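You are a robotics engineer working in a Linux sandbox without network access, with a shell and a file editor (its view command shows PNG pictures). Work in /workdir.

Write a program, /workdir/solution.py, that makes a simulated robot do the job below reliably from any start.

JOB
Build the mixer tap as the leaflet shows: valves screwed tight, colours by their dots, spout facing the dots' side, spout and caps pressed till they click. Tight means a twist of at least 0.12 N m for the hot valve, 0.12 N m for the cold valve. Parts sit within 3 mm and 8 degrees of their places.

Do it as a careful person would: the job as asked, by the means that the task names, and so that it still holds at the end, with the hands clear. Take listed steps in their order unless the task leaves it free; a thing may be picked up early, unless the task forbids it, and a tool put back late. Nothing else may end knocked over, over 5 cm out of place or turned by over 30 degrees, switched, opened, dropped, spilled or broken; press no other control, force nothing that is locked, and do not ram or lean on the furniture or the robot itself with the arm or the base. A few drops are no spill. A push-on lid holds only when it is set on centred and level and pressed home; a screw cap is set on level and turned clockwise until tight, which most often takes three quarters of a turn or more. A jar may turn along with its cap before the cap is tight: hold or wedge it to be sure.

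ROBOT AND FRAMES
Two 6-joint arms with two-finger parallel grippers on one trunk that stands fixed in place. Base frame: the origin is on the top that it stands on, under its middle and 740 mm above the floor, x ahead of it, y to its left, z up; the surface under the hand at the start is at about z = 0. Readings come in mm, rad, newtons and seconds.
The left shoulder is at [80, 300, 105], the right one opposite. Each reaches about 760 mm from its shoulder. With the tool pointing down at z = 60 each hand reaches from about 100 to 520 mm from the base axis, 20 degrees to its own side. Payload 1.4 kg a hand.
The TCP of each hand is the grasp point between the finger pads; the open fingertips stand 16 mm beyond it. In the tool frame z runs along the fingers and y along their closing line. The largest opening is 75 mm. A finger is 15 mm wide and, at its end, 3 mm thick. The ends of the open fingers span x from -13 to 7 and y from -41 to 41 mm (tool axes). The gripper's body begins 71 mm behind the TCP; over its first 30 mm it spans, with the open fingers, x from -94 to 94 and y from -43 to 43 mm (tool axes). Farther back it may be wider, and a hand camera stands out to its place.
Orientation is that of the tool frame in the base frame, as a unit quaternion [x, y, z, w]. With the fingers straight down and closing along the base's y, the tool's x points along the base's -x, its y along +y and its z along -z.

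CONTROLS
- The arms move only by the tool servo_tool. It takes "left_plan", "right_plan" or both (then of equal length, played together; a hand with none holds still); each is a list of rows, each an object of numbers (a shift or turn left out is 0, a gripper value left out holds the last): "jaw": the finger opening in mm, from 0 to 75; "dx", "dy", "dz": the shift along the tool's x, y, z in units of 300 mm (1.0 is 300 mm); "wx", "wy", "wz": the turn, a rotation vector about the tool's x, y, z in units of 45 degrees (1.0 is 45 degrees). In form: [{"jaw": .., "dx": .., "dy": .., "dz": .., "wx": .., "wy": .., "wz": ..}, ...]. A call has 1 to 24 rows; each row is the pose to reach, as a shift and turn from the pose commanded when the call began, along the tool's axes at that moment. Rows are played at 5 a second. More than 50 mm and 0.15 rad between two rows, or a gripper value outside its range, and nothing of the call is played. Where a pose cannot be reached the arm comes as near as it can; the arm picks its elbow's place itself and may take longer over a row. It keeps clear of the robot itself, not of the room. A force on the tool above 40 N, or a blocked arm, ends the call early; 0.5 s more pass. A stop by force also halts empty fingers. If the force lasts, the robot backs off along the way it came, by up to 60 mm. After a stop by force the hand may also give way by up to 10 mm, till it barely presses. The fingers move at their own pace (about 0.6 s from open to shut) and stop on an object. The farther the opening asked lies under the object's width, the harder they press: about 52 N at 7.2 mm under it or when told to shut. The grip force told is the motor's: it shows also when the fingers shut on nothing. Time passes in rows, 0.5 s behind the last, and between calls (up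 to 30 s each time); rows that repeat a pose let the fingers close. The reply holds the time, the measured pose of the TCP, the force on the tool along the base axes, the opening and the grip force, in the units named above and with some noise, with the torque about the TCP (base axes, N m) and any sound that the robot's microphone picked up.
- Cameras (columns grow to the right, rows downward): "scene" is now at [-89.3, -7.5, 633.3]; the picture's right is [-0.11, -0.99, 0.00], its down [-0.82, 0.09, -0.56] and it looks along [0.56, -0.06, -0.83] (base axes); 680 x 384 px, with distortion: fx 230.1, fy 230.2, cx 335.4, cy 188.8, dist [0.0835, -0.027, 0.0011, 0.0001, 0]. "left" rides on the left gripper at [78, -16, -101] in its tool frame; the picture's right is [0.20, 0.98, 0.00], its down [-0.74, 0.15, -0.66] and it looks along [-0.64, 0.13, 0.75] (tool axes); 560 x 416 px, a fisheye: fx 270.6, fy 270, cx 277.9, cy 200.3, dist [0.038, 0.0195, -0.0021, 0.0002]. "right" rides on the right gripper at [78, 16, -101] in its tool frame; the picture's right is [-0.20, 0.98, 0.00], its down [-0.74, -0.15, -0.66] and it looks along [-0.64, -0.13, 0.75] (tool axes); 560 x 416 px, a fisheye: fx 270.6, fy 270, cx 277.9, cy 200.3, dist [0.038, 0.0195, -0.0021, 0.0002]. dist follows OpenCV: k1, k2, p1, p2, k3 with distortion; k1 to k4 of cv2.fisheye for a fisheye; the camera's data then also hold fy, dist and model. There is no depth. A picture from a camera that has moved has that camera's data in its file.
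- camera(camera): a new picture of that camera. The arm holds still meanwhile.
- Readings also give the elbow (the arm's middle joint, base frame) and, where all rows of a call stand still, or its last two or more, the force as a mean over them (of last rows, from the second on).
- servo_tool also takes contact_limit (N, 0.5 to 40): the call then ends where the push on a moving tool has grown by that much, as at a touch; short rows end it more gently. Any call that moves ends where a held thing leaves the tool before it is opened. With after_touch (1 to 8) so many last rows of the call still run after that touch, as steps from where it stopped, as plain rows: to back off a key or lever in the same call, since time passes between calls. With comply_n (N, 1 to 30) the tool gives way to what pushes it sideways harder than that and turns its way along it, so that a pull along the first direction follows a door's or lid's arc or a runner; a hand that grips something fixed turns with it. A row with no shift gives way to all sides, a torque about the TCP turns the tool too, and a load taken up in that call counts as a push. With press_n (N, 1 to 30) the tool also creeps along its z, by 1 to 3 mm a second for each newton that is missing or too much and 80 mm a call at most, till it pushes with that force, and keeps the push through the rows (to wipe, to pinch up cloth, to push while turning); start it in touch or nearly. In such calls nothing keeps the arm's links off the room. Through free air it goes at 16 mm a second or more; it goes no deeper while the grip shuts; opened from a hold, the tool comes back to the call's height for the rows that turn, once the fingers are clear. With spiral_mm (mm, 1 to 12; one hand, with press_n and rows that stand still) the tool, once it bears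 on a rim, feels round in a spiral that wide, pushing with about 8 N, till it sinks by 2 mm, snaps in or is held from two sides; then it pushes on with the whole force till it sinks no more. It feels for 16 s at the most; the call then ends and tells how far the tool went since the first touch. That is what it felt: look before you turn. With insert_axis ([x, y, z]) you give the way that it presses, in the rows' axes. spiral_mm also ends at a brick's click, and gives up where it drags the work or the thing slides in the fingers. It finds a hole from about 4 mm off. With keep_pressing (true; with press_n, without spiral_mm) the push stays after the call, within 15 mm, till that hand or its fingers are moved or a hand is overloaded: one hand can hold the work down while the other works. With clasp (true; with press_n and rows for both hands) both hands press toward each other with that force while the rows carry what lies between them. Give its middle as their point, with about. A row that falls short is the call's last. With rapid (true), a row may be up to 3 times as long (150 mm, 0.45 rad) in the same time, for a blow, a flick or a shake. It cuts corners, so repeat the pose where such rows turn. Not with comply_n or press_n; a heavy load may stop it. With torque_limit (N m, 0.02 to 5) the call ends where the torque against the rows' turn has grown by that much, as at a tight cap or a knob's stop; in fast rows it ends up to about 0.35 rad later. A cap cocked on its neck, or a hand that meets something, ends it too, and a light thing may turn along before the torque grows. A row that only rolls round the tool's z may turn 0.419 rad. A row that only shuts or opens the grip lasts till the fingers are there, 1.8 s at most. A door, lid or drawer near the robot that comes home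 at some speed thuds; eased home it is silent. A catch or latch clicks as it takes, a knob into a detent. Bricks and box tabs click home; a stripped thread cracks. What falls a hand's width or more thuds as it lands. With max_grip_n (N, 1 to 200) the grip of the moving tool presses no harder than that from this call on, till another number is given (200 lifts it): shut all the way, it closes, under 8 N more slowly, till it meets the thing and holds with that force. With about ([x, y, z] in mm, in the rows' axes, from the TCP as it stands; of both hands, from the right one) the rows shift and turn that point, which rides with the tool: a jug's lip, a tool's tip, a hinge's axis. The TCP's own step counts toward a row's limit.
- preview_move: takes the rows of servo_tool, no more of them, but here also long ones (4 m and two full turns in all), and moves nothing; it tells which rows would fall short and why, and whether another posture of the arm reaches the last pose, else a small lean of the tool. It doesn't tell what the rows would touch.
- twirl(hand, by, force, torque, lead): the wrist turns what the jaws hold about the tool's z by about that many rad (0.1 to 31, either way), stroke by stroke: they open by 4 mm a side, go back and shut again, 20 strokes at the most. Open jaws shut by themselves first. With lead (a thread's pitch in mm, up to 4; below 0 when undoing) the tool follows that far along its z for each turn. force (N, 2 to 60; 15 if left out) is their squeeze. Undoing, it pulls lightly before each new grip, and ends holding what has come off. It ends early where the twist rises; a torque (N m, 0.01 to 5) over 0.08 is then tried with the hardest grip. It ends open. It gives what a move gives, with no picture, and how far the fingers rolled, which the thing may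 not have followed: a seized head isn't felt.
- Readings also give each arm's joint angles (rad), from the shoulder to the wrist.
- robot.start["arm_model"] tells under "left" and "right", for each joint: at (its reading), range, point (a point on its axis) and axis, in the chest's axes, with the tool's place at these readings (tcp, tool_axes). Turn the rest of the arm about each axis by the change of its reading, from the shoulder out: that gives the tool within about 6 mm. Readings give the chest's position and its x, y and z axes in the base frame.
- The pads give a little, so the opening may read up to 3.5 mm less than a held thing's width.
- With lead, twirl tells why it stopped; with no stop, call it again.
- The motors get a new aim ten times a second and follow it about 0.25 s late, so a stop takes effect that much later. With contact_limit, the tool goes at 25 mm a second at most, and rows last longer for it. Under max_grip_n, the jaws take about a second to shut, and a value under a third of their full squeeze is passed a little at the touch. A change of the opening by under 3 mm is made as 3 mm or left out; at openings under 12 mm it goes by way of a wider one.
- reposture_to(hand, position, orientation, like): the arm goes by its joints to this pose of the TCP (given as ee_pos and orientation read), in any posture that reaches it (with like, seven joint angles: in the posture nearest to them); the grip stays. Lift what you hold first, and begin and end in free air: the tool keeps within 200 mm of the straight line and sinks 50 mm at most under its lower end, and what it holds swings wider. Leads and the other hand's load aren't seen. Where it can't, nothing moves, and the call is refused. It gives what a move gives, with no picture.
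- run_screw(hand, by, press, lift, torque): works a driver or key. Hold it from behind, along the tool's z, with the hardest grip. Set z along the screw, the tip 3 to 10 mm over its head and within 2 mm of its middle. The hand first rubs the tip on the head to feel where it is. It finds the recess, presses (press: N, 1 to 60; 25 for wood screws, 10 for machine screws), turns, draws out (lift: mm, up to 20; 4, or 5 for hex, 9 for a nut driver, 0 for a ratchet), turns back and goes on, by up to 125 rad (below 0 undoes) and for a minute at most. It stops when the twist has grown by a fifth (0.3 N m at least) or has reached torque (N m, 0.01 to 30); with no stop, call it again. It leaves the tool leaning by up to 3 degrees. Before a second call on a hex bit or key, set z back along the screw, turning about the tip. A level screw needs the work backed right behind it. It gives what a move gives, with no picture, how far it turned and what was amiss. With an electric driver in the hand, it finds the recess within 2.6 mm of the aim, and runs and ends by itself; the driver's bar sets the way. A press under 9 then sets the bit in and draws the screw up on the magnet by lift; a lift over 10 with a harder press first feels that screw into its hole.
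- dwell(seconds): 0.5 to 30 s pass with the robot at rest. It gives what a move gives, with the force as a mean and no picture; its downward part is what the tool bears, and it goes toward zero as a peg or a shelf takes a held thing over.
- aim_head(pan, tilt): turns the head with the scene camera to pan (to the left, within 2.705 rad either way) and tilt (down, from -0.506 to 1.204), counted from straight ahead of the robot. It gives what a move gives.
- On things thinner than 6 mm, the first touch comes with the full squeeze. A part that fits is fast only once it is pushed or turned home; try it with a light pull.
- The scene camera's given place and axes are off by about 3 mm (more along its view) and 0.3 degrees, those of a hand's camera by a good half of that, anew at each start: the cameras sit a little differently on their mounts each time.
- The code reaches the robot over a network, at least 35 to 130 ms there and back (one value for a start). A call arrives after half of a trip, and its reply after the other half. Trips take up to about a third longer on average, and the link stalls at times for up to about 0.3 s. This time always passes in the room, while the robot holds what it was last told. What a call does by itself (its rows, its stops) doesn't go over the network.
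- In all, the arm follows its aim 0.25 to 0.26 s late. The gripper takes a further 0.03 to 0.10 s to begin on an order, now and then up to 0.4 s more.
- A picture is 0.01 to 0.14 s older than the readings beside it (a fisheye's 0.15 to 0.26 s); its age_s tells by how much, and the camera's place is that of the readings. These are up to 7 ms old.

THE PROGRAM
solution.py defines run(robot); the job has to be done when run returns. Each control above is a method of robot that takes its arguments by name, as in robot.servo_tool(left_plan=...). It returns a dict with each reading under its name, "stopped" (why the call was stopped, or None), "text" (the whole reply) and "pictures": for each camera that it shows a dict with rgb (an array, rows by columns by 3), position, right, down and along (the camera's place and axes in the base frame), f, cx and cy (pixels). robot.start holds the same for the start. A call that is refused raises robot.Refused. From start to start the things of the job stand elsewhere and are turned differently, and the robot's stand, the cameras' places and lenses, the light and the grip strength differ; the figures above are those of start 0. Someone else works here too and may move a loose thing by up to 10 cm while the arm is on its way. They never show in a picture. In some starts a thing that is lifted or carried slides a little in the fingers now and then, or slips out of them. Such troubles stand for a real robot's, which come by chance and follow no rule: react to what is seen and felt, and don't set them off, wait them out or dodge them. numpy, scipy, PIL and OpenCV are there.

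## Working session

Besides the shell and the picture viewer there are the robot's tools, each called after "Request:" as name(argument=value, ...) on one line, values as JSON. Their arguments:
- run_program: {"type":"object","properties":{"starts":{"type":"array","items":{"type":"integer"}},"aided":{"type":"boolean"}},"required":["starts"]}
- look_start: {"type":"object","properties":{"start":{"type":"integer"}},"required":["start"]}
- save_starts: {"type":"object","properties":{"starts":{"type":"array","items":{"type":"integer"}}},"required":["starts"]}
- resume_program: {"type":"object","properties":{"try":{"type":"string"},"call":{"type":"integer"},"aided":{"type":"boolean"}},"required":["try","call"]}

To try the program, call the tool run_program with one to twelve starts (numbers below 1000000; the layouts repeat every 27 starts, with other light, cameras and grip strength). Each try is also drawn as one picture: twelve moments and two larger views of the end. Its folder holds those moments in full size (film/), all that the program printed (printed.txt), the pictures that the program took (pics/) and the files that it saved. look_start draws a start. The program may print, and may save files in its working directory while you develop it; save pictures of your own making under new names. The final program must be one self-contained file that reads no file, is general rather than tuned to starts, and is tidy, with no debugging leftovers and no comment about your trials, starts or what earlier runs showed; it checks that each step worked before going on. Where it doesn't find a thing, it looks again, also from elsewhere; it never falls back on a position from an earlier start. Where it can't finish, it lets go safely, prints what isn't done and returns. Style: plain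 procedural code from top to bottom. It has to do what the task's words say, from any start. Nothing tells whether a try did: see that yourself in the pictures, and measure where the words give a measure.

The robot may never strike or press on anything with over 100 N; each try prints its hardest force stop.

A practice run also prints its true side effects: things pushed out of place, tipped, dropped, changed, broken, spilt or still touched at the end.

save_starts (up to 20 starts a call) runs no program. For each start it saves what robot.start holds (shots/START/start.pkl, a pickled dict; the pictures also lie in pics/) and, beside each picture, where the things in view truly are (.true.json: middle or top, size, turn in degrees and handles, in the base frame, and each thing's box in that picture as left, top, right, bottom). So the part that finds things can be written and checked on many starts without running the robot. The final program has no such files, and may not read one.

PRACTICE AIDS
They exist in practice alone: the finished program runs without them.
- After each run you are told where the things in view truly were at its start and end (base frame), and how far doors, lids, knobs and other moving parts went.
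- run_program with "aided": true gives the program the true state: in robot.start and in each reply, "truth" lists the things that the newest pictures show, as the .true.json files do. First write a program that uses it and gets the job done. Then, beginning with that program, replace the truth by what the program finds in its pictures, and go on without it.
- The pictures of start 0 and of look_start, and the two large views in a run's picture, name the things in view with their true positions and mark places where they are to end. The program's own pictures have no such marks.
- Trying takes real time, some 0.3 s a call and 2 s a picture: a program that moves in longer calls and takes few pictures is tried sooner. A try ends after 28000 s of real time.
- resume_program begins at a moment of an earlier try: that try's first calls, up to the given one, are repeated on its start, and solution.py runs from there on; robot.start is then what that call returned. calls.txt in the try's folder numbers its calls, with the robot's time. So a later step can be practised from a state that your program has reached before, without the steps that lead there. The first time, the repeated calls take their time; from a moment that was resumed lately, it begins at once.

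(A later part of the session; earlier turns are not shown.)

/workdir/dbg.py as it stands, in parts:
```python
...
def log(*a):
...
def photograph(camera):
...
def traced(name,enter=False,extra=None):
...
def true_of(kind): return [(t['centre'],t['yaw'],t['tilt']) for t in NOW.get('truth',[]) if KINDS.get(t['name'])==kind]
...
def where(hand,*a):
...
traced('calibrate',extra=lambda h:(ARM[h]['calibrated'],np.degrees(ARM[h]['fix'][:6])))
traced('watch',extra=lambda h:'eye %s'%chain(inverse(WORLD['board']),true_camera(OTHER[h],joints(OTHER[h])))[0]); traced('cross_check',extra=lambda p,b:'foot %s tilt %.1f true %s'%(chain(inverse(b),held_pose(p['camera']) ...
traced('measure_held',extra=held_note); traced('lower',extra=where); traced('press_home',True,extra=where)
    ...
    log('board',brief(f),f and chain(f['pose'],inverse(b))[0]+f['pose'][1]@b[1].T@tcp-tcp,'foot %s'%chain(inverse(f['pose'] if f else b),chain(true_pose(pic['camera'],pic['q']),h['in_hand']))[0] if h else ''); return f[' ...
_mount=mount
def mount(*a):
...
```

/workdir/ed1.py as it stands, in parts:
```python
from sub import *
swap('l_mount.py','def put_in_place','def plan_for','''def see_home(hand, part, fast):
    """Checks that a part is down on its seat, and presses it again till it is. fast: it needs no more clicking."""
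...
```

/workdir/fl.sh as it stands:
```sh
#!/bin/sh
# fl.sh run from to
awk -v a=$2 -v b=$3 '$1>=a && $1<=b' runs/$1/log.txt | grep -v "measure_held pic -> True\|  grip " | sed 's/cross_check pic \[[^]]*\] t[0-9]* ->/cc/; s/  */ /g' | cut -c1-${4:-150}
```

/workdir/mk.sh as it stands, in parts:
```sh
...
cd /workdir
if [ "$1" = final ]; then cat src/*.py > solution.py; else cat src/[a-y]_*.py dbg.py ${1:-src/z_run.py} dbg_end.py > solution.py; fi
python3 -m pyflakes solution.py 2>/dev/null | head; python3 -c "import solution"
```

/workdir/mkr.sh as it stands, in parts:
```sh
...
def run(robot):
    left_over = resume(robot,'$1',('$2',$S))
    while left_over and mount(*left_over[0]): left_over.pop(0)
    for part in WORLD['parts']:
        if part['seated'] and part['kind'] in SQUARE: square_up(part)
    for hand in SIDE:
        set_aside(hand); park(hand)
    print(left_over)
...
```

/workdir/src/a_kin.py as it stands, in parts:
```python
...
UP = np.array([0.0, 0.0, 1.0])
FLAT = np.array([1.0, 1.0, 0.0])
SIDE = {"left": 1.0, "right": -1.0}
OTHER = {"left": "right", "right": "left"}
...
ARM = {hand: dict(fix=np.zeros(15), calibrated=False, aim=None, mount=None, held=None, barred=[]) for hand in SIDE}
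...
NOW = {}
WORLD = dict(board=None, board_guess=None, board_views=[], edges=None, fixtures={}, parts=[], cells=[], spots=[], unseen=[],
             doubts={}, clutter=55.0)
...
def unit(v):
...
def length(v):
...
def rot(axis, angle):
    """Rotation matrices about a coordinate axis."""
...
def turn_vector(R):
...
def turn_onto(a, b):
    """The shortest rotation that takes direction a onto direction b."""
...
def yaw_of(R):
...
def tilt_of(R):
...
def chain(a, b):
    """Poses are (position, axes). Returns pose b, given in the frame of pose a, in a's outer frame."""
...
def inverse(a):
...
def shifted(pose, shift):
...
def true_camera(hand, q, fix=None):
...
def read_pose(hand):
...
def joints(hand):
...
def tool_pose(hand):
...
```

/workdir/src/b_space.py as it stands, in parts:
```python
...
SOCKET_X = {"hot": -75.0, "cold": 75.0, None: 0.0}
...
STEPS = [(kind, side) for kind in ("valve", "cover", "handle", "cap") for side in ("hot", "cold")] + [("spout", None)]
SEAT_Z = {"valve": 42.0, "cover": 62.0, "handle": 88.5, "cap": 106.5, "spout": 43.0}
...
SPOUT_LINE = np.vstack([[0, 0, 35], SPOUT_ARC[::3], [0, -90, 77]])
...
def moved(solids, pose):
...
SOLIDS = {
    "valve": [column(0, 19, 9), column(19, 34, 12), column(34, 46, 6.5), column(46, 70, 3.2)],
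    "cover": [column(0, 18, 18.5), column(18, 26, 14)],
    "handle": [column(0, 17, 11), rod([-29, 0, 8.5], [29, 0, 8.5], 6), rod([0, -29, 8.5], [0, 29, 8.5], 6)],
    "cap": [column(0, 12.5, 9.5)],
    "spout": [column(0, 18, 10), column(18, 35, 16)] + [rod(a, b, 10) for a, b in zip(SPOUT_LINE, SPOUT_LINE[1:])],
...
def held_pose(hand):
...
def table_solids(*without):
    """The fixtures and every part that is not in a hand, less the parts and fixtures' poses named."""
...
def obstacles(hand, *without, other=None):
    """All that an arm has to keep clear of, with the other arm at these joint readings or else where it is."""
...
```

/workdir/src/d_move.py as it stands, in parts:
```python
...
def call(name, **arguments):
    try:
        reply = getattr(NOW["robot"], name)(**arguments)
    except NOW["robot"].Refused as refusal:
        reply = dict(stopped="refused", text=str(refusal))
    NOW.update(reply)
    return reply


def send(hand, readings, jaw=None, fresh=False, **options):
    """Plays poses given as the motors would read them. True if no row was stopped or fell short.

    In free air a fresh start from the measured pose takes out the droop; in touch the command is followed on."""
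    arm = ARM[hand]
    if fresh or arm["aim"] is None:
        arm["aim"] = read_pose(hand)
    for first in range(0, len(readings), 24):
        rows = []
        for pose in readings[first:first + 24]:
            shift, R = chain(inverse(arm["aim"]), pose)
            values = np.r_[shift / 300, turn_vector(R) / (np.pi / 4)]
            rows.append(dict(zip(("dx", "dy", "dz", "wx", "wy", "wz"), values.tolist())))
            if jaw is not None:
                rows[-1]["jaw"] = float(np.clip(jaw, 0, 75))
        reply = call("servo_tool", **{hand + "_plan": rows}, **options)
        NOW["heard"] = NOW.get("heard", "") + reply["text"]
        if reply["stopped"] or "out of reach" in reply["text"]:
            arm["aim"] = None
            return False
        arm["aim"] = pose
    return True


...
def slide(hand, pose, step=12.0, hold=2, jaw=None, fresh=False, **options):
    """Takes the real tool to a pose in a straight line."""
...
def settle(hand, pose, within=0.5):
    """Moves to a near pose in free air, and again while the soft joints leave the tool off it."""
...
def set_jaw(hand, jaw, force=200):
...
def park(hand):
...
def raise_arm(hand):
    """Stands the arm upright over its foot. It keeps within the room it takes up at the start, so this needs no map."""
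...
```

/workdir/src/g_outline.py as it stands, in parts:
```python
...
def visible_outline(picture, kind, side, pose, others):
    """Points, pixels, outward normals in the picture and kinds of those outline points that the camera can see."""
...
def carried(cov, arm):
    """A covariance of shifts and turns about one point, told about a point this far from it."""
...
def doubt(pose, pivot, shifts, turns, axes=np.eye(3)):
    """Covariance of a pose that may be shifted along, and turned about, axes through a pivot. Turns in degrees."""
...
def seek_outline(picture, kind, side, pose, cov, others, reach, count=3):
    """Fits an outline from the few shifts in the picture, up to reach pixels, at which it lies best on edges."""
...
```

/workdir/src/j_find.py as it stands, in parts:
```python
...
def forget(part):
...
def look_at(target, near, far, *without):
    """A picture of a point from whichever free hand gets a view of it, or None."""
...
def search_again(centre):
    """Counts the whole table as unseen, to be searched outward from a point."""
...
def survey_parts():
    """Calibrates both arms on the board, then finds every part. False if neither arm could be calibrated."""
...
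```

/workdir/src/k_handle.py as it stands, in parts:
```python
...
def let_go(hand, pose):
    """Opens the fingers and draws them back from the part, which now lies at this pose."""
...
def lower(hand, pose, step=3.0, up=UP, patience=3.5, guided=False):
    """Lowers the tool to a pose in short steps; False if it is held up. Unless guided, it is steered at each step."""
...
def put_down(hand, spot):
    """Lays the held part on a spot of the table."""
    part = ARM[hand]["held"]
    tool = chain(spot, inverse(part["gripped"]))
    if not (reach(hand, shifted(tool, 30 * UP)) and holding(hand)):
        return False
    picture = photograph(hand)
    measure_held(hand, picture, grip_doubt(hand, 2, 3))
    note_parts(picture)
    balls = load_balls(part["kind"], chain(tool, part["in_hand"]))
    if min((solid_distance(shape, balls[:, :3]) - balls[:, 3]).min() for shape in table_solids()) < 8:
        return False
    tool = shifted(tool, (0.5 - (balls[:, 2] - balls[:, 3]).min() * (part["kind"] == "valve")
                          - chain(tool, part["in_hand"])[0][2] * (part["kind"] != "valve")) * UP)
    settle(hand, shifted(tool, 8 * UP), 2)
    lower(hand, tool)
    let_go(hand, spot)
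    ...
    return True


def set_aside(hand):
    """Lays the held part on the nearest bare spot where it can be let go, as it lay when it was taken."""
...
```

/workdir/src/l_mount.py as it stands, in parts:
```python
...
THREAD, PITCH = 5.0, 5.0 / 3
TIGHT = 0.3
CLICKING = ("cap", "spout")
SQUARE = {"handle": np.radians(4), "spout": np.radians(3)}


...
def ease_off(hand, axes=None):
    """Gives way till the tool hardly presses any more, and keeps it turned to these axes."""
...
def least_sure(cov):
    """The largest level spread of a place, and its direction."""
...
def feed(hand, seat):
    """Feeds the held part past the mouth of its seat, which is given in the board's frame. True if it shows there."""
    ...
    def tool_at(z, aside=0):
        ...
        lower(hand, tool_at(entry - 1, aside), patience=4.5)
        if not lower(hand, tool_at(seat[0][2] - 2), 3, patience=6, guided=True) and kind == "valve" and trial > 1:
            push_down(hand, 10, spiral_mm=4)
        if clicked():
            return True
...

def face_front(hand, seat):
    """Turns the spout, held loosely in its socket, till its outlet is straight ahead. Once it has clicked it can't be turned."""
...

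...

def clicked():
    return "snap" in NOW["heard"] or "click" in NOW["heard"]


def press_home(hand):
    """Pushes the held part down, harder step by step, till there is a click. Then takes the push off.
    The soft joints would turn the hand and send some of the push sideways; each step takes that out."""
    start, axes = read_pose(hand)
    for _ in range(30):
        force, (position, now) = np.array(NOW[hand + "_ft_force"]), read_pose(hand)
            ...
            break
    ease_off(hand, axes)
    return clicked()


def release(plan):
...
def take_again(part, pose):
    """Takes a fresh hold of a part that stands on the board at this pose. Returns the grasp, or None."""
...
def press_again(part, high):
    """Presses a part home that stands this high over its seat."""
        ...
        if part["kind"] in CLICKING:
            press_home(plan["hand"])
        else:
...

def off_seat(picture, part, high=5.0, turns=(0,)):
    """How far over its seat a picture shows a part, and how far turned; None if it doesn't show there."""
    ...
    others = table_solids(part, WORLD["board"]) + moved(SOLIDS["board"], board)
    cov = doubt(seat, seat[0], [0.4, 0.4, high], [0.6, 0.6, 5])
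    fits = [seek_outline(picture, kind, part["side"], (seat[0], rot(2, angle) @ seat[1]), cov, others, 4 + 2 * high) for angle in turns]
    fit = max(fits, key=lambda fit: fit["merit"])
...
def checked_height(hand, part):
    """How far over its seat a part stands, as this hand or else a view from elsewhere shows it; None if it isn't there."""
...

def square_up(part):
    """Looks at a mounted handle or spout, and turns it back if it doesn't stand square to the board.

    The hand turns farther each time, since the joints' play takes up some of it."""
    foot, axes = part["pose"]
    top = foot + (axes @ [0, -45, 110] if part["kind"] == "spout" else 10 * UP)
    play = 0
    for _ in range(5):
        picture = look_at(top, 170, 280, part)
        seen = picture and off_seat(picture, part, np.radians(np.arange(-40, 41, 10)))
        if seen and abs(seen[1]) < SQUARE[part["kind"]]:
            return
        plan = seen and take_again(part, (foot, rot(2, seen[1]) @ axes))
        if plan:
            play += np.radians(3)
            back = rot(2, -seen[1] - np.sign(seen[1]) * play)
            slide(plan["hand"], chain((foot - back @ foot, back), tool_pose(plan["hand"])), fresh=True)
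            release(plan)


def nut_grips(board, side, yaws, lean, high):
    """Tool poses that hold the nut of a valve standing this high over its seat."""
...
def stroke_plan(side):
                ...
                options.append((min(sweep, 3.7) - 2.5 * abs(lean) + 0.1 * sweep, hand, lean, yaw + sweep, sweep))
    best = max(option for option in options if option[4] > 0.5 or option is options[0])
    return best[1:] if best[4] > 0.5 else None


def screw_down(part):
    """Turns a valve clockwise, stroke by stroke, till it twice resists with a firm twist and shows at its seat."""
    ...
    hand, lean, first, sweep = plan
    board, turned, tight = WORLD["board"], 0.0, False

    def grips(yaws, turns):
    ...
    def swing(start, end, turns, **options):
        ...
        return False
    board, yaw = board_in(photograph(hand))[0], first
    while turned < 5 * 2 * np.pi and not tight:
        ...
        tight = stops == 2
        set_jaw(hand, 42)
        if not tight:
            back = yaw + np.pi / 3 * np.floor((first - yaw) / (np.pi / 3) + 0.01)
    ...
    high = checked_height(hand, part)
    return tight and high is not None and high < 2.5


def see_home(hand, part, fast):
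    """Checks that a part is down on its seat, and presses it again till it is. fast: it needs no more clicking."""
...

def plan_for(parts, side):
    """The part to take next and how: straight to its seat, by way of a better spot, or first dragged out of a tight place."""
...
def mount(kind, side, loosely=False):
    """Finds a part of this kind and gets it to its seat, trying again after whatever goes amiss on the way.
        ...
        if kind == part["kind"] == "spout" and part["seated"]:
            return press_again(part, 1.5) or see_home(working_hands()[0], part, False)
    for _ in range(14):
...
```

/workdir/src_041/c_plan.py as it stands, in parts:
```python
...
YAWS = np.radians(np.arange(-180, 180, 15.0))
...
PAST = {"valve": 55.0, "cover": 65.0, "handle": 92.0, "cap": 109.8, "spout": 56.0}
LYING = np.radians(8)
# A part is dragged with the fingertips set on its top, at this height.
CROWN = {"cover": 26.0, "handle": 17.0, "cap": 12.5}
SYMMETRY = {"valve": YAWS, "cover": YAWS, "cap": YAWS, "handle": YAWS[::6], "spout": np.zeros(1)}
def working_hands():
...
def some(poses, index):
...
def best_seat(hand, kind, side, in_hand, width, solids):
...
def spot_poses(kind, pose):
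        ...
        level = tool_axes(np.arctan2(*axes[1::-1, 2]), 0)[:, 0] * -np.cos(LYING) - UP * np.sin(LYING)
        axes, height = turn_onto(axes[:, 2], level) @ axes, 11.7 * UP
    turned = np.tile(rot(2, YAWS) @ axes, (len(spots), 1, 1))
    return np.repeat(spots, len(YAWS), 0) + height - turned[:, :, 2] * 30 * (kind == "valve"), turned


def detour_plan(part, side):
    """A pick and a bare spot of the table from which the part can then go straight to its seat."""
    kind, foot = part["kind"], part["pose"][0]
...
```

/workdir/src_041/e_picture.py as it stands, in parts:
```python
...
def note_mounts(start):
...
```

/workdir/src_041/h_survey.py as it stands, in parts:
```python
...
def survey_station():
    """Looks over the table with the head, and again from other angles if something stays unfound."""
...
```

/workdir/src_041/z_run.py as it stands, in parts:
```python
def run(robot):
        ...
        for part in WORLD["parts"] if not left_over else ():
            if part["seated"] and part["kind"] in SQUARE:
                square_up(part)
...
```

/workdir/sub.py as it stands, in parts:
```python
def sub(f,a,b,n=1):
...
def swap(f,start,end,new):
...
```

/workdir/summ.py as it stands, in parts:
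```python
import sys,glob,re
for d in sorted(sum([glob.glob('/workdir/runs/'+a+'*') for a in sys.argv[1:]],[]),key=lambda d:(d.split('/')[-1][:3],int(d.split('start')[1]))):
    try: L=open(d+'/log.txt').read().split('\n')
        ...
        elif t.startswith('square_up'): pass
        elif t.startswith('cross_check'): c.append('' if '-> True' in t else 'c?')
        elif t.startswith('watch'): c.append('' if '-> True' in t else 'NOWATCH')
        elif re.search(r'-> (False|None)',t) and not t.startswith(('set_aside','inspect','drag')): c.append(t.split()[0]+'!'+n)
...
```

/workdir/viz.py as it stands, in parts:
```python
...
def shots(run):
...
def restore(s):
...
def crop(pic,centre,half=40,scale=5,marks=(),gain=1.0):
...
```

```bash
cd /workdir && cat > ed.py <<'E'
from sub import *
sub('d_move.py','''    NOW.update(reply)
''','''    NOW.update(reply)
    NOW["clicked"] = NOW.get("clicked") or "snap" in reply["text"] or "click" in reply["text"]
''')
sub('d_move.py','''        NOW["heard"] = NOW.get("heard", "") + reply["text"]
''','')
sub('l_mount.py','''def clicked():
    return "snap" in NOW["heard"] or "click" in NOW["heard"]


''','')
sub('l_mount.py','''    ease_off(hand, axes)
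    return clicked()
''','''    ease_off(hand, axes)
''')
sub('l_mount.py','clicked()','NOW["clicked"]',0)
swap('l_mount.py','def face_front(','def press_home(','''def face_front(hand, part):
    """Turns the spout, gripped loose in its socket, till its outlet is straight ahead. After the click it is locked."""
    foot, axes = part["pose"]
    outlet = foot + axes @ SPOUT_LINE[-2]
    for _ in range(4):
        if not watch(hand, outlet, lambda eyes: np.maximum(3 * length(np.cross(unit(outlet - eyes), axes[:, 0])) - 2.2, 0)):
            break
        seen = off_seat(photograph(OTHER[hand]), part, [0.4, 0.4, 2], 1.2, np.radians(np.arange(-15, 16, 3)))
        if seen and abs(seen[1]) < np.radians(1.5):
            break
        if seen:
            back = rot(2, -seen[1])
            slide(hand, chain((foot - back @ foot, back), tool_pose(hand)), fresh=True)
    park(OTHER[hand])


''')
sub('l_mount.py','''def press_home(hand):''','''def press_home(hand, part):''')
sub('l_mount.py','''    start, axes = read_pose(hand)
    for _ in range(30):''','''    if part["kind"] == "spout" and not NOW["clicked"]:
        face_front(hand, part)
    start, axes = read_pose(hand)
    for _ in range(30):''')
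sub('l_mount.py','press_home(plan["hand"])','press_home(plan["hand"], part)')
sub('l_mount.py','def off_seat(picture, part, high=5.0, turns=(0,)):','def off_seat(picture, part, shifts=(0.4, 0.4, 5), tilt=0.5, turns=(0,)):')
sub('l_mount.py','[0.4, 0.4, high], [0.6, 0.6, 5])','shifts, [tilt, tilt, 5])')
sub('l_mount.py','4 + 2 * high','4 + 2 * shifts[2]')
sub('l_mount.py','''        if not lower(hand, tool_at(seat[0][2] - 2), 3''','''        if not lower(hand, tool_at(seat[0][2] + (2 if kind == "spout" else -2)), 3''')
sub('l_mount.py','SQUARE = {"handle": np.radians(4), "spout": np.radians(3)}\n','SQUARE = np.radians(3.5)\n')
swap('l_mount.py','def square_up(','def nut_grips(','''def square_up(part):
    """Looks at a mounted handle, and turns it back if two views in a row show that it isn't square to the board."""
    foot, axes = part["pose"]
    last = None
    for _ in range(8):
        picture = look_at(foot + 10 * UP, 150, 230, part)
        seen = picture and off_seat(picture, part, [0.4, 0.4, 0.6], 0.5, np.radians(np.arange(-40, 41, 10)))
        if not seen:
            continue
        if abs(seen[1]) < SQUARE:
            return
        agreed, last = last is not None and abs(seen[1] - last) < SQUARE, seen[1]
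        plan = agreed and take_again(part, (foot, rot(2, last) @ axes))
        if plan:
            back, last = rot(2, -last), None
            settle(plan["hand"], chain((foot - back @ foot, back), tool_pose(plan["hand"])), 1)
            release(plan)


''')
sub('l_mount.py','''    best = max(option for option in options if option[4] > 0.5 or option is options[0])
    return best[1:] if best[4] > 0.5 else None
''','''    return max((option for option in options if option[4] > 0.65), default=[0])[1:]
''')
swap('l_mount.py','    board, yaw = board_in(photograph(hand))[0], first','    set_jaw(hand, 42)\n    slide(hand, backed','''    board, yaw, stops = board_in(photograph(hand))[0], first, 0
    for _ in range(40):
        if turned > 5 * 2 * np.pi or not settle(hand, some(grips(yaw, turned), 0), 1) or not 19 < set_jaw(hand, 0, 30) < 27:
            break
        end = max(first - sweep, yaw - 3.45)
        while stops < 2 and yaw > end + 0.25:
            before = tool_pose(hand)[1]
            free = swing(yaw, end, turned, torque_limit=TIGHT)
            gone = yaw - end if free else -turn_vector(tool_pose(hand)[1] @ before.T)[2]
            resisted = "torque" in (NOW["stopped"] or "")
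            yaw, turned, stops = yaw - gone, turned + gone, 0 if not resisted else stops + 1 if gone < 0.35 else 1
            if not resisted:
                break
        if stops == 2:
            break
        set_jaw(hand, 42)
        back = min(yaw + FLATS * max(np.floor((first - yaw) / FLATS + 0.01), 1), first)
        swing(yaw, back, turned, fresh=True)
        yaw = back
''')
sub('l_mount.py','board, turned, tight = WORLD["board"], 0.0, False','board, turned = WORLD["board"], 0.0')
sub('l_mount.py','return tight and high','return stops == 2 and high')
sub('l_mount.py','TIGHT = 0.3\n','FLATS = np.pi / 3\nTIGHT = 0.3\n')
swap('l_mount.py','def see_home(','def plan_for(','''def see_home(hand, part):
    """Checks that a part is down on its seat and has clicked if it should, and presses it again till it is so."""
    for _ in range(4):
        high = checked_height(hand, part)
        if part["kind"] in CLICKING and NOW["clicked"]:
            return True
        if high is None:
            forget(part)
            part["seated"] = False
            search_again(part["pose"][0] * FLAT)
            return False
        if part["kind"] not in CLICKING and high < 2.5:
            return True
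        press_again(part, max(high, 1.5))
    return False


def put_in_place(hand, side, loosely):
    """Takes the held part to its seat and, unless it is only to stand there loosely, makes it fast and checks it."""
    part, NOW["clicked"] = ARM[hand]["held"], False
    kind = part["kind"]
    for _ in range(3):
        score, seat = best_seat(hand, kind, side, part["in_hand"], part["width"], obstacles(hand))
        fed = score > -50 and feed(hand, chain(inverse(WORLD["board"]), seat))
        if fed or not ARM[hand]["held"]:
            break
    if not (fed and kind == "spout"):
        park(OTHER[hand])
    if not fed:
        return False
    if kind in CLICKING and not loosely:
        press_home(hand, dict(part, pose=seat))
    ease_off(hand)
    part.update(seated=True, clicked=NOW["clicked"])
    let_go(hand, seat)
    if kind == "valve":
        part["pose"] = shifted(seat, -THREAD * UP)
        return screw_down(part) or screw_down(part)
    return loosely or see_home(hand, part)


''')
sub('l_mount.py','''            return press_again(part, 1.5) or see_home(working_hands()[0], part, False)''','''            NOW["clicked"] = part["clicked"]
            return see_home(working_hands()[0], part)''')
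sub('z_run.py','part["kind"] in SQUARE','part["kind"] == "handle"')
sub('c_plan.py','''        axes, height = turn_onto(axes[:, 2], level) @ axes, 11.7 * UP
    turned = np.tile(rot(2, YAWS) @ axes, (len(spots), 1, 1))
    return np.repeat(spots, len(YAWS), 0) + height - turned[:, :, 2] * 30 * (kind == "valve"), turned
''','''        axes, height = turn_onto(axes[:, 2], level) @ axes, 11.7 * UP
    turns = rot(2, YAWS) @ axes
    if kind == "spout":
        turns, spots, height = np.vstack([rot(2, YAWS) @ axes for axes in SPOUT_LYING]), WORLD["spots"][gaps > 110], 12.5 * UP
    turned = np.tile(turns, (len(spots), 1, 1))
    return np.repeat(spots, len(turns), 0) + height - turned @ {"valve": 30 * UP, "spout": [0, -35, 80]}.get(kind, np.zeros(3)), turned
''')
sub('c_plan.py','LYING = np.radians(8)\n','LYING = np.radians(8)\nSPOUT_LYING = rot(1, np.radians([94, -94]))\n')
sub('k_handle.py','''    tool = shifted(tool, (0.5 - (balls[:, 2] - balls[:, 3]).min() * (part["kind"] == "valve")
                          - chain(tool, part["in_hand"])[0][2] * (part["kind"] != "valve")) * UP)
''','''    tool = shifted(tool, (0.5 - (balls[:, 2] - balls[:, 3]).min()) * UP)
''')
E
python3 ed.py
python3 - <<'E'
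s=open('/workdir/dbg.py').read()
a=s.index("traced('watch'"); b=s.index("_mount=mount")
s=s[:a]+'''def tnote(h):
    k=ARM[h]['held'] and ARM[h]['held']['kind']; b=WORLD['board']
    return ['%s y%d t%d'%(chain(inverse(b),(np.array(c),np.eye(3)))[0],(y-np.degrees(yaw_of(b[1]))+180)%360-180,t) for c,y,t in true_of(k or 'spout') if length((np.array(c)-tool_pose(h)[0])*FLAT)<70]
_watch=watch
def watch(h,p,m):
    r=_watch(h,p,m); log('watch ->',r,'eye %s'%chain(inverse(WORLD['board']),true_camera(OTHER[h],joints(OTHER[h])))[0].round()); return r
_observe=observe
def observe(h,camera,board,cov):
    r=_observe(h,camera,board,cov); l=chain(inverse(board),held_pose(h))
    log('observe','own' if h==camera else 'oth','->','None' if r is None else 'sd %.1f'%least_sure(r)[0],TRUTH['b'],'foot',l[0],'t%.1f y%.1f'%(np.degrees(tilt_of(l[1])),np.degrees(yaw_of(l[1]))),*tnote(h)); return r
_measure_held=measure_held
def measure_held(h,pic,*a):
    g=ARM[h]['held']['in_hand']; r=_measure_held(h,pic,*a); n=ARM[h]['held']['in_hand']
    if 'feed' not in TRUTH['tag']: log('measure_held ->',r is not None,'shift',n[0]-g[0],'turn',np.degrees(turn_vector(n[1]@g[1].T)))
    return r
traced('lower',extra=where); traced('press_home',True,extra=where); traced('face_front',True,extra=lambda h,p:tnote(h))
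_board_in=board_in
def board_in(pic):
    r=_board_in(pic); TRUTH['b']='b?' if r[0] is WORLD['board'] else 'b%.1f'%least_sure(carried(r[1],61*UP))[0]; return r
_send=send
def send(hand,*a,**k):
    r=_send(hand,*a,**k)
    if TRUTH['tag'][-1:]==['press_home']: log('push',where(hand),'turn',np.degrees(turn_vector(read_pose(hand)[1]@ARM[hand]['aim'][1].T)) if ARM[hand]['aim'] else '')
    return r
'''+s[b:]
open('/workdir/dbg.py','w').write(s)
s=open('/workdir/mkr.sh').read().replace("part['kind'] in SQUARE","part['kind']=='handle'"); open('/workdir/mkr.sh','w').write(s)
s=open('/workdir/summ.py').read()
s=s.replace("elif t.startswith('cross_check'): c.append('' if '-> True' in t else 'c?')","elif t.startswith('observe'): c.append(('h?' if ' own ' in t else 'c?') if '-> None' in t else '')\n        elif t.startswith('push'): fz=max(globals().get('fz',0),float(t.split('F [')[1].split(']')[0].split()[2]))\n        elif t.startswith('press_home'): c.append('F%d'%fz if '->' in t else ''); fz=0\n        elif t.startswith('face_front'): c.append('true'+t.split(' y')[-1][:7].strip(\"']\") if '->' in t else '')")
s=s.replace("c.append('' if '-> True' in t else 'NOWATCH')","c.append('w' if '-> True' in t else 'nw')").replace("import sys,glob,re","import sys,glob,re\nfz=0")
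open('/workdir/summ.py','w').write(s)
E
cat > sp.py <<'E'
def run(robot):
    global find_parts
    NOW.update(robot.start, robot=robot)
    note_mounts(robot.start)
    for hand in SIDE: raise_arm(hand)
    fp=find_parts; find_parts=lambda *a:[]
    survey_station() and survey_parts()
    find_parts=fp; WORLD['clutter']=55.
    for kind,side in STEPS[:-1]:
        WORLD['parts'].append(dict(kind=kind,side=side,seated=True,range=0,pose=chain(WORLD['board'],(np.array([SOCKET_X[side],0,SEAT_Z[kind]]),np.eye(3)))))
    log('stand',chain(inverse(WORLD['board']),WORLD['fixtures']['stand'])[0])
    print(mount('spout',None))
    for hand in SIDE: set_aside(hand); park(hand)
E
./mk.sh sp.py
```

```text
(no output)
```

Request:
run_program(starts=[4,8,19,0,1,2], aided=true)

```text
start 4: the program ran to its end; ended at 257 s after 107 calls; force stops 0; side effects: none; picture: runs/042_start4/film.png
truly, at the start (base frame, mm): valve cover middle [361.0, 182.0, 13.0], turned 154.0 degrees; cross handle middle [356.0, -150.0, 9.0], turned -159.0 degrees; valve cover middle [275.0, 101.0, 13.0], turned -24.0 degrees; cross handle middle [246.0, -141.0, 9.0], turned 80.0 degrees; hot valve middle [456.0, -136.0, 11.0], turned 100.0 degrees; index cap middle [57.0, 65.0, 6.0], turned 126.0 degrees; cold valve middle [613.0, -135.0, 11.0], turned 7.0 degrees; index cap middle [530.0, 2.0, 6.0], turned 30.0 degrees; spout middle [160.0, -107.0, 88.0], turned 180.0 degrees; tap leaflet middle [420.0, -340.0, 133.0], turned -174.0 degrees
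truly, at the end (base frame, mm): valve cover middle [361.0, 182.0, 13.0], turned 154.0 degrees; cross handle middle [356.0, -150.0, 9.0], turned -159.0 degrees; valve cover middle [275.0, 101.0, 13.0], turned -24.0 degrees; cross handle middle [246.0, -141.0, 9.0], turned 80.0 degrees; hot valve middle [456.0, -136.0, 11.0], turned 100.0 degrees; index cap middle [57.0, 65.0, 6.0], turned 126.0 degrees; cold valve middle [613.0, -135.0, 11.0], turned 7.0 degrees; index cap middle [530.0, 2.0, 6.0], turned 30.0 degrees; spout middle [360.0, 43.0, 123.0], turned 180.0 degrees
True

start 8: the program ran to its end; ended at 325 s after 150 calls; force stops 0; side effects: none; picture: runs/042_start8/film.png
truly, at the start (base frame, mm): valve cover middle [191.0, -62.0, 13.0], turned 42.0 degrees; cross handle middle [114.0, -18.0, 9.0], turned -150.0 degrees; valve cover middle [745.0, -275.0, 13.0], turned 113.0 degrees; cross handle middle [336.0, -363.0, 9.0], turned -33.0 degrees; hot valve middle [354.0, -89.0, 11.0], turned 66.0 degrees; index cap middle [534.0, -511.0, 6.0], turned 28.0 degrees; cold valve middle [297.0, -28.0, 42.0], turned 100.0 degrees; index cap middle [139.0, -81.0, 6.0], turned 37.0 degrees; spout middle [599.0, -306.0, 88.0], turned -45.0 degrees; tap leaflet middle [593.0, -11.0, 133.0], turned -45.0 degrees
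truly, at the end (base frame, mm): valve cover middle [191.0, -62.0, 13.0], turned 42.0 degrees; cross handle middle [114.0, -18.0, 9.0], turned -150.0 degrees; valve cover middle [745.0, -275.0, 13.0], turned 113.0 degrees; cross handle middle [336.0, -363.0, 9.0], turned -33.0 degrees; hot valve middle [354.0, -89.0, 11.0], turned 66.0 degrees; index cap middle [534.0, -511.0, 6.0], turned 28.0 degrees; cold valve middle [297.0, -28.0, 42.0], turned 100.0 degrees; index cap middle [139.0, -81.0, 6.0], turned 37.0 degrees; spout middle [353.0, -272.0, 123.0], turned -43.0 degrees
True

start 19: the program ran to its end; ended at 339 s after 195 calls; force stops 0; side effects: none; picture: runs/042_start19/film.png
truly, at the start (base frame, mm): valve cover middle [240.0, 601.0, 13.0], turned 163.0 degrees; cross handle middle [447.0, 580.0, 9.0], turned 102.0 degrees; valve cover middle [27.0, 119.0, 13.0], turned -149.0 degrees; cross handle middle [213.0, -47.0, 9.0], turned -73.0 degrees; hot valve middle [327.0, 418.0, 11.0], turned 159.0 degrees; index cap middle [374.0, -137.0, 6.0], turned 39.0 degrees; cold valve middle [384.0, 645.0, 11.0], turned 179.0 degrees; index cap middle [287.0, 739.0, 6.0], turned 59.0 degrees; spout middle [357.0, 60.0, 88.0], turned -90.0 degrees; tap leaflet middle [563.0, 303.0, 133.0], turned -87.0 degrees
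truly, at the end (base frame, mm): valve cover middle [240.0, 601.0, 13.0], turned 163.0 degrees; cross handle middle [447.0, 580.0, 9.0], turned 102.0 degrees; valve cover middle [27.0, 119.0, 13.0], turned -149.0 degrees; cross handle middle [213.0, -47.0, 9.0], turned -73.0 degrees; hot valve middle [327.0, 418.0, 11.0], turned 159.0 degrees; index cap middle [374.0, -137.0, 6.0], turned 39.0 degrees; cold valve middle [384.0, 645.0, 11.0], turned 179.0 degrees; index cap middle [287.0, 739.0, 6.0], turned 59.0 degrees; spout middle [207.0, 257.0, 123.0], turned -86.0 degrees
True

start 0: the program ran to its end; ended at 292 s after 126 calls; force stops 0; side effects: none; picture: runs/042_start0/film.png
truly, at the start (base frame, mm): valve cover middle [269.0, 278.0, 13.0], turned -43.0 degrees; cross handle middle [773.0, 263.0, 9.0], turned 146.0 degrees; valve cover middle [363.0, 332.0, 13.0], turned 164.0 degrees; cross handle middle [153.0, 114.0, 9.0], turned 32.0 degrees; hot valve middle [514.0, 249.0, 11.0], turned -153.0 degrees; index cap middle [148.0, -147.0, 6.0], turned 49.0 degrees; cold valve middle [562.0, 321.0, 11.0], turned -90.0 degrees; index cap middle [496.0, 410.0, 6.0], turned -43.0 degrees; spout middle [295.0, -69.0, 88.0], turned -135.0 degrees; tap leaflet middle [565.0, 35.0, 133.0], turned -139.0 degrees
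truly, at the end (base frame, mm): valve cover middle [269.0, 278.0, 13.0], turned -43.0 degrees; cross handle middle [773.0, 263.0, 9.0], turned 146.0 degrees; valve cover middle [363.0, 332.0, 13.0], turned 164.0 degrees; cross handle middle [153.0, 114.0, 9.0], turned 32.0 degrees; hot valve middle [514.0, 249.0, 11.0], turned -153.0 degrees; index cap middle [148.0, -147.0, 6.0], turned 49.0 degrees; cold valve middle [562.0, 321.0, 11.0], turned -90.0 degrees; index cap middle [496.0, 410.0, 6.0], turned -43.0 degrees; spout middle [330.0, 178.0, 123.0], turned -134.0 degrees
True

start 1: the program ran to its end; ended at 264 s after 133 calls; force stops 0; side effects: none; picture: runs/042_start1/film.png
truly, at the start (base frame, mm): valve cover middle [399.0, 325.0, 13.0], turned -24.0 degrees; cross handle middle [599.0, 221.0, 9.0], turned -46.0 degrees; valve cover middle [303.0, -82.0, 13.0], turned -9.0 degrees; cross handle middle [175.0, 197.0, 9.0], turned -112.0 degrees; hot valve middle [396.0, 221.0, 11.0], turned -8.0 degrees; index cap middle [-62.0, -72.0, 6.0], turned 146.0 degrees; cold valve middle [477.0, 367.0, 11.0], turned -41.0 degrees; index cap middle [525.0, 437.0, 6.0], turned -129.0 degrees; spout middle [189.0, -104.0, 88.0], turned -135.0 degrees; tap leaflet middle [565.0, -37.0, 133.0], turned -131.0 degrees
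truly, at the end (base frame, mm): valve cover middle [399.0, 325.0, 13.0], turned -24.0 degrees; cross handle middle [599.0, 221.0, 9.0], turned -46.0 degrees; valve cover middle [303.0, -82.0, 13.0], turned -9.0 degrees; cross handle middle [175.0, 197.0, 9.0], turned -112.0 degrees; hot valve middle [396.0, 221.0, 11.0], turned -8.0 degrees; cold valve middle [477.0, 367.0, 11.0], turned -41.0 degrees; index cap middle [525.0, 437.0, 6.0], turned -129.0 degrees; spout middle [224.0, 143.0, 123.0], turned -135.0 degrees
True

start 2: the program ran to its end; ended at 274 s after 135 calls; force stops 0; side effects: none; picture: runs/042_start2/film.png
truly, at the start (base frame, mm): valve cover middle [204.0, 343.0, 13.0], turned -14.0 degrees; cross handle middle [621.0, 505.0, 9.0], turned -169.0 degrees; valve cover middle [393.0, 363.0, 13.0], turned 147.0 degrees; cross handle middle [152.0, -65.0, 9.0], turned -36.0 degrees; hot valve middle [491.0, 320.0, 11.0], turned -56.0 degrees; index cap middle [153.0, 24.0, 6.0], turned 124.0 degrees; cold valve middle [648.0, 328.0, 11.0], turned 115.0 degrees; index cap middle [429.0, 450.0, 6.0], turned -3.0 degrees; spout middle [260.0, -33.0, 88.0], turned -135.0 degrees; tap leaflet middle [604.0, 28.0, 133.0], turned -137.0 degrees
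truly, at the end (base frame, mm): valve cover middle [204.0, 343.0, 13.0], turned -14.0 degrees; cross handle middle [621.0, 505.0, 9.0], turned -169.0 degrees; valve cover middle [393.0, 363.0, 13.0], turned 147.0 degrees; cross handle middle [152.0, -65.0, 9.0], turned -36.0 degrees; hot valve middle [491.0, 320.0, 11.0], turned -56.0 degrees; index cap middle [153.0, 24.0, 6.0], turned 124.0 degrees; cold valve middle [648.0, 328.0, 11.0], turned 115.0 degrees; index cap middle [429.0, 450.0, 6.0], turned -3.0 degrees; spout middle [295.0, 214.0, 123.0], turned -134.0 degrees
True
```

```bash
cd /workdir && python3 summ.py 042; grep -h stand runs/042*/log.txt; ./fl.sh 042_start19 70 200 150 | cut -c1-150
```

```text
042_start0 calls 126 cpu 38 | 57:sp-No R w w z-1.0/1 true0 t1 snap F20 z-0.6/1
042_start1 calls 133 cpu 35 | 53:sp-No R w w z1.37/1 true0 t1 snap F24 z-0.2/0
042_start2 calls 135 cpu 33 | 54:sp-No R w w z1.37/0 true0 t0 snap F22 z0.44/1
042_start4 calls 107 cpu 41 | 55:sp-No R w w z1.03/-1 true0 t0 snap F15 z-2.8/-1
042_start8 calls 150 cpu 43 | 54:sp-No R w w w w z0.95/-6 w z1.21/2 w z-0.5/-8 w z1.35/9 true1 t1 snap F23 z-2.5/3
042_start19 calls 195 cpu 36 | 57:sp-No R w w miss@92 w nw true2 t0 F15 z-3.0/2 press_again@153 take_again@153 nw true4 t1 snap F15 reach@191 press_again!192 z-2.4/4
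  57  stand [202.3 147.3  -0. ]
  53  stand [202.6 150.9  -0. ]
  57  stand [202.  150.3  -0. ]
  54  stand [201.1 149.9  -0. ]
  55  stand [201.7 150.1  -0. ]
  54  stand [201.  150.8  -0. ]
 70 measure_held -> True shift [1. 0.3 0.7] turn [-0.5 0.6 -0.1]
 70 pick_up -> True 
 70 put_in_place right None False
 70 feed right [ 0. 0. 43.] t0
 74 observe own -> sd 2.2 b? foot [12.2 1. 69.6] t5.9 y1.1 [ 6.1 -45.9 145. ] y2 t2
 76 watch -> True eye [ -23. -120. 209.]
 77 observe oth -> sd 1.4 b0.4 foot [ 7.1 0.5 65.8] t4.1 y-0.4 [ 6.1 -45.9 145. ] y2 t2
 78 watch -> True eye [-132. -54. 188.]
 79 observe oth -> sd 0.6 b0.2 foot [ 7.1 0.6 65.2] t4.0 y-0.4 [ 6.1 -45.9 145. ] y2 t2
 86 lower right [254. 249.2 148.5] t102 -> True at [253.8 248.9 148.6] F [-0.2 -0.4 0.1] w 17.9
 89 lower right [254. 249.2 133.5] t102 3 -> False at [253.2 251.9 147.3] F [-0.7 -4.7 3.5] w 17.9
 91 observe own -> sd 2.3 b? foot [-2.4 -1.7 60.1] t0.5 y0.7 [ 3.1 -45.9 141. ] y3 t0
 92 observe oth -> sd 1.2 b0.2 foot [-2.2 -0.7 61.3] t0.0 y0.6 [ 3.1 -45.9 141. ] y3 t0
 92 nudge_up
 96 observe own -> sd 1.0 b? foot [ 0.6 -0.4 69.2] t1.0 y0.6 [ 4.1 -44.9 147. ] y3 t1
 97 observe oth -> sd 0.8 b0.2 foot [-0.4 -0.4 68.7] t0.7 y0.8 [ 4.1 -44.9 147. ] y3 t1
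 98 watch -> True eye [ -96. -181. 220.]
 99 observe oth -> sd 0.5 b0.6 foot [-0.1 -0.4 68.6] t0.6 y1.0 [ 4.1 -44.9 147. ] y3 t1
 104 lower right [253.9 249.9 147. ] t101 -> False at [253.2 250.9 148.7] F [-0.2 -2.9 -2.1] w 17.9
 110 lower right [253.9 249.9 132. ] t101 3 -> True at [253.1 250.6 132. ] F [0.3 0.1 0.8] w 17.9
 112 observe own -> sd 2.8 b? foot [-0.2 -0.9 44.9] t0.4 y0.7 [ 3.1 -44.9 124. ] y2 t0
 113 observe oth -> sd 0.9 b0.7 foot [-0.3 -0.2 45.2] t0.5 y1.3 [ 3.1 -44.9 124. ] y2 t0
 113 feed -> True 
 113 press_home right spout [252.9 261. 43. ] t0
 113 face_front right spout [252.9 261. 43. ] t0
 113 watch -> False eye [ -96. -181. 220.]
 114 face_front -> None ['[ 3.1 -44.9 124. ] y2 t0']
 115 push at [252.6 251.1 131.5] F [-0.4 -0.6 0.7] w 17.9 turn [0.1 0.1 0.3]
 116 push at [252.6 251.2 131.2] F [-1. -1.9 2.9] w 17.9 turn [ 0.7 -0.1 0.3]
 117 push at [251.6 252.1 130.9] F [-0.1 -1.9 2.6] w 17.9 turn [ 1.2 -0.2 0.4]
 118 push at [251.5 252.6 130.7] F [-1.5 -5.3 2.2] w 17.9 turn [ 1.8 -0.4 0.5]
 119 push at [251.6 252.5 130.8] F [ 0. -1.8 1.7] w 17.9 turn [ 2.4 -0.7 0.5]
 120 push at [251.5 252.8 130.3] F [-1.4 -4.9 2.6] w 17.9 turn [ 2.9 -0.8 0.6]
 121 push at [251.2 252.6 130.7] F [0.8 0.4 2.1] w 17.9 turn [ 3.5 -1.1 0.5]
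 122 push at [251.8 252.4 130.5] F [-1.6 -2.3 2.1] w 17.9 turn [ 4.2 -1.4 0.5]
 123 push at [251.8 252.5 129.9] F [-0.4 -3. 4.8] w 17.9 turn [ 4.6 -1.5 0.4]
 124 push at [253.2 252. 129.5] F [-1.6 -3.8 4.8] w 17.9 turn [ 4.9 -1.7 0.3]
 125 push at [252.5 251.9 129.9] F [-0.4 -1.3 3.6] w 17.9 turn [ 5.5 -1.9 0.3]
 126 push at [252.9 251.9 129.4] F [ 0.2 -1.4 4.6] w 17.9 turn [ 5.8 -1.9 0.3]
 127 push at [252.5 252.5 128.9] F [-2.6 -5.5 6.2] w 17.9 turn [ 5.8 -2.1 0.7]
 128 push at [251.1 252.5 128.8] F [-0.2 -1.3 6.9] w 17.9 turn [ 6.8 -2.3 0.9]
 129 push at [250.4 252.6 128.4] F [-1. -3.9 7.4] w 17.9 turn [ 7.3 -2.4 1.2]
 130 push at [250.3 252.7 128.3] F [ 1.1 -0.5 7.1] w 17.9 turn [ 7.7 -2.6 0.9]
 131 push at [250.1 253. 127.5] F [-1.2 -3.2 9.7] w 17.9 turn [ 8.1 -2.7 0.8]
 132 push at [251. 253. 127.5] F [-1.4 -3.2 9.2] w 17.9 turn [ 8.4 -2.8 0.8]
 133 push at [250.3 253.3 127.5] F [-1.9 -4.8 9.4] w 17.9 turn [ 8.9 -3. 0.8]
 134 push at [250.1 253.1 127.2] F [-0.1 -2.8 9.5] w 17.9 turn [ 9.4 -3.3 0.9]
 135 push at [250.9 252.5 126.6] F [-0.7 -0.6 9.8] w 17.9 turn [10. -3.5 0.8]
 136 push at [250. 253.3 126. ] F [-1.9 -5.3 10.9] w 17.9 turn [10.2 -3.6 0.9]
 137 push at [249.9 253. 125.7] F [-1.4 -2.5 10.4] w 17.9 turn [10.6 -3.8 0.9]
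 138 push at [250.4 252.4 125.1] F [-1. -2.7 11.7] w 17.9 turn [11.3 -4. 0.9]
 139 push at [250.5 252.8 124.7] F [-1.8 -3.2 12.4] w 17.9 turn [11.8 -4.2 1. ]
 140 push at [250.3 253.2 124.3] F [-2.2 -3.2 12.2] w 17.9 turn [12.2 -4.5 1.1]
 141 push at [250.4 253.2 124.2] F [-1.8 -2.8 11.4] w 17.9 turn [12.7 -4.6 1.2]
 142 push at [249.7 253.7 123.6] F [-0.2 -3.9 14.7] w 17.9 turn [13.1 -4.6 1.2]
 143 push at [249.2 253.8 123.4] F [-1.4 -4.5 15. ] w 17.9 turn [13.7 -4.8 1.4]
 144 push at [249.9 253.5 123.3] F [-0.2 -2.4 13.9] w 17.9 turn [14.4 -5. 1.4]
 145 push at [250.5 252. 125.1] F [-0.6 2.6 9.7] w 17.9 turn [13.8 -5. 1.2]
 146 push at [250.2 251.7 125.7] F [ 1.3 1.5 10.3] w 17.9 turn [12.9 -5. 0.9]
 147 push at [251. 251.3 125.8] F [0. 2.5 8.9] w 17.9 turn [12.3 -5. 0.8]
 148 push at [251. 250.6 126.6] F [0.2 1.5 7.9] w 17.9 turn [11.4 -5. 0.7]
 149 push at [251. 250.3 126.9] F [0.2 2.7 8.4] w 17.9 turn [10.7 -5.1 0.4]
 150 push at [251.2 249.7 127.4] F [1.8 2.6 4.8] w 17.9 turn [10.3 -4.8 0.4]
 150 press_home -> None at [251.2 249.7 127.4] F [1.8 2.6 4.8] w 17.9
 153 off_seat pic spout [252.9 261. 43. ] t0 -> [-3.01, 0.03] 
 153 press_again spout [252.9 261. 43. ] t0 1.50
 153 take_again spout [252.9 261. 43. ] t0 [252.9 261. 44.5] t0
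 161 lower right [254.9 252.8 128.1] t105 6 [ 0.2 -0.9 0.3] 8 -> True at [254.8 252.3 126.9] F [1.3 0.9 0.4] w 44.1
 162 take_again -> plan right w18 j44 s-1.3 tool [254.9 253.7 128.4] lean 75 
 162 press_home right spout [252.9 261. 43. ] t0
 162 face_front right spout [252.9 261. 43. ] t0
 162 watch -> False eye [-24. 51. 634.]
 162 face_front -> None ['[ 2.1 -44.9 124. ] y4 t1']
 163 push at [253.7 253.3 126.4] F [0.3 0.3 1.4] w 17.9 turn [ 0. 0.2 -0. ]
 164 push at [253.6 253.5 126. ] F [ 0.2 -1.1 2.5] w 17.9 turn [0.2 0.1 0.1]
 165 push at [253.8 253.8 125.5] F [-1.2 -3.4 4.5] w 17.9 turn [0.6 0.1 0.3]
 166 push at [253. 253.8 125.2] F [ 0.6 -2.5 5.9] w 17.9 turn [ 1.4 -0.1 0.6]
 167 push at [252.9 254.1 125.2] F [-0.3 -5.1 3.9] w 17.9 turn [ 1.8 -0.3 0.8]
 168 push at [252.8 253.9 125.2] F [ 1.9 -0.2 4.9] w 17.9 turn [ 2.3 -0.4 0.9]
 169 push at [252.8 254.1 124.9] F [ 0.6 -0.3 5.3] w 17.9 turn [ 2.8 -0.6 0.5]
 170 push at [252.8 254.8 124.2] F [-1.6 -5.9 7.9] w 17.9 turn [ 3.1 -0.7 0.7]
 171 push at [253.1 253.6 124.5] F [-0.6 -1.9 5.1] w 17.9 turn [ 3.9 -1.2 1. ]
 172 push at [252.6 253.8 124. ] F [-2.7 -4.5 6.7] w 17.9 turn [ 4.4 -1.4 1.1]
 173 push at [252.5 253.8 124. ] F [ 0.5 -0.2 8.3] w 17.9 turn [ 5. -1.7 1.3]
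 174 push at [252.7 254. 123.4] F [-0.9 -3.6 8.5] w 17.9 turn [ 5.4 -1.9 1.4]
 175 push at [252.3 254. 123.4] F [ 0.1 -0.9 8.7] w 17.9 turn [ 5.7 -2.1 1.4]
 176 push at [252.5 254.4 123. ] F [-1.7 -4.6 8.7] w 17.9 turn [ 6. -2.2 1.6]
 177 push at [252.1 254. 122.8] F [-1.3 -3. 8.8] w 17.9 turn [ 6.7 -2.4 1.7]
 178 push at [251.6 254.1 122.5] F [ 0.6 -2.2 8.5] w 17.9 turn [ 7.2 -2.6 2. ]
 179 push at [251.3 254.3 122.1] F [ 0.2 -2.4 11.6] w 17.9 turn [ 7.8 -2.9 2. ]
 180 push at [251.4 254.7 121.4] F [ 0.3 -3.1 12.4] w 17.9 turn [ 8.2 -2.8 2. ]
 181 push at [251.3 255. 120.9] F [-1.6 -5.9 12.6] w 17.9 turn [ 8.5 -2.6 1.9]
 182 push at [250.7 254. 120.8] F [ 0.4 -0.7 11.9] w 17.9 turn [ 9. -3. 2.3]
 183 push at [250.6 254.1 120.3] F [ 0.1 -2.9 13.1] w 17.9 turn [ 9.4 -3.2 2.4]
 184 push at [250.7 254. 119.7] F [-0.8 -4.3 15.3] w 17.9 turn [ 9.9 -3.3 2.5]
 185 SOUND heard: snap
 185 push at [250.6 252.8 119. ] F [ 0.3 -8.9 15.5] w 17.9 turn [10.5 -3.2 2.5]
 186 push at [251.8 250.9 120. ] F [ 2.7 1.2 11.1] w 17.9 turn [ 9.9 -3. 2.1]
 187 push at [252.9 250.5 120.7] F [1.1 0.3 8.9] w 17.9 turn [ 9.1 -3.2 1.5]
 188 push at [254.7 249.9 121.4] F [0.6 2.3 7.6] w 17.9 turn [ 8.4 -3.3 0.8]
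 189 push at [255.1 250. 121.7] F [-1.5 1.5 8.9] w 17.9 turn [ 7.8 -3.2 0.7]
 190 push at [255.4 250.1 122.4] F [0.7 5.3 3.9] w 17.9 turn [ 7.4 -3.2 0.4]
 190 press_home -> None at [255.4 250.1 122.4] F [0.7 5.3 3.9] w 17.9
 191 STOP None ["right hand out of reach, approached as far as the arm can: row 1 (row 1: the arm can't take that pose from this posture; short by 0.0
 192 press_again -> None 
 193 off_seat pic spout [252.9 261. 43. ] t0 -> [-2.49, 0.07] 
 193 put_in_place -> True 
 193 mount -> True 
 195 cpu 36.762551398
```

```bash
cd /workdir && cat > q25.py <<'E'
from viz import *
ims=[]
for run in sys.argv[1:]:
    S=shots(run)
    for s in S:
        if 'face_front' not in s['tag']: continue
        pic=restore(s); b=board_in(pic)[0]
        sp=dict(kind='spout',side=None); others=table_solids(WORLD['board'])+moved(SOLIDS['board'],b)
        others=[o for o in others if not (o[0][2]>62 and length((o[0]-b[0])*FLAT)>40 and length((o[0]-b[0])*FLAT)<110)]
        T=[t for t in s['now'].get('truth',[]) if t['name']=='spout'][0]; ty=(T['yaw']-np.degrees(yaw_of(WORLD['board'][1]))+180)%360-180
        fits=[]
        for a in range(-15,16,3):
            pose=chain(b,(np.array([0,0,43.]),rot(2,np.radians(a))))
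            fits.append(seek_outline(pic,'spout',None,pose,doubt(pose,pose[0],[.4,.4,2],[1.2,1.2,5]),others,8))
        fits.sort(key=lambda f:-f['merit']); Y=lambda f:np.degrees(yaw_of(f['pose'][1]@b[1].T))
        print(run,s['call'],'true %.0f'%ty,'eye',chain(inverse(b),(pic['eye'],np.eye(3)))[0].round(),' | '.join('%.1f+-%.1f t%.1f %.2f m%d'%(Y(f),57*f['cov'][5,5]**.5,np.degrees(tilt_of(b[1].T@f['pose'][1])),f['share'],f['merit']) for f in [fits[0]]+[f for f in fits if abs(Y(f)-Y(fits[0]))>2.5][:1]))
        pose=fits[0]['pose']; h=.5*270*190/length(pose[0]+100*UP-pic['eye'])
        ims.append(crop(pic,pose[0]+pose[1]@[0,-45,95],h,190/h,[(visible_outline(pic,'spout',None,pose,others)[1],(0,255,0))])[:379,:379])
ims=ims[:8]
while len(ims)%4: ims.append(ims[0]*0)
cv2.imwrite('v/a.png',np.vstack([np.hstack(ims[k:k+4]) for k in range(0,len(ims),4)]))
E
python3 q25.py 042_start8 042_start0 042_start1 042_start2 042_start4
```

```text
042_start8 104 true -2 eye [-132.  294.  392.] -6.2+-1.6 t0.3 0.70 m26 | -1.7+-1.4 t0.6 0.68 m23
042_start8 107 true 4 eye [-115.  249.  197.] -3.2+-3.0 t0.3 0.75 m25 | 2.4+-2.6 t0.2 0.72 m24
042_start8 110 true 3 eye [-19. 208. 137.] -7.8+-3.2 t1.1 0.51 m5 | -4.9+-3.0 t1.1 0.51 m5
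042_start8 113 true 10 eye [-46. 246. 215.] 8.6+-0.5 t0.7 0.80 m51 | 12.3+-0.3 t0.6 0.70 m46
042_start0 95 true 1 eye [ -29. -294.  169.] 1.3+-0.5 t0.5 0.75 m21 | -15.1+-0.4 t1.6 0.59 m12
042_start1 92 true 0 eye [ -18. -258.  196.] 0.4+-0.6 t0.4 0.53 m18 | 8.0+-0.5 t0.7 0.43 m7
042_start2 93 true -0 eye [  -3. -245.  184.] 0.2+-0.6 t0.4 0.62 m18 | -14.4+-0.4 t1.6 0.47 m8
042_start4 92 true -0 eye [ -14. -257.  201.] -0.3+-0.6 t0.8 0.67 m31 | -16.2+-0.4 t0.3 0.54 m19
```

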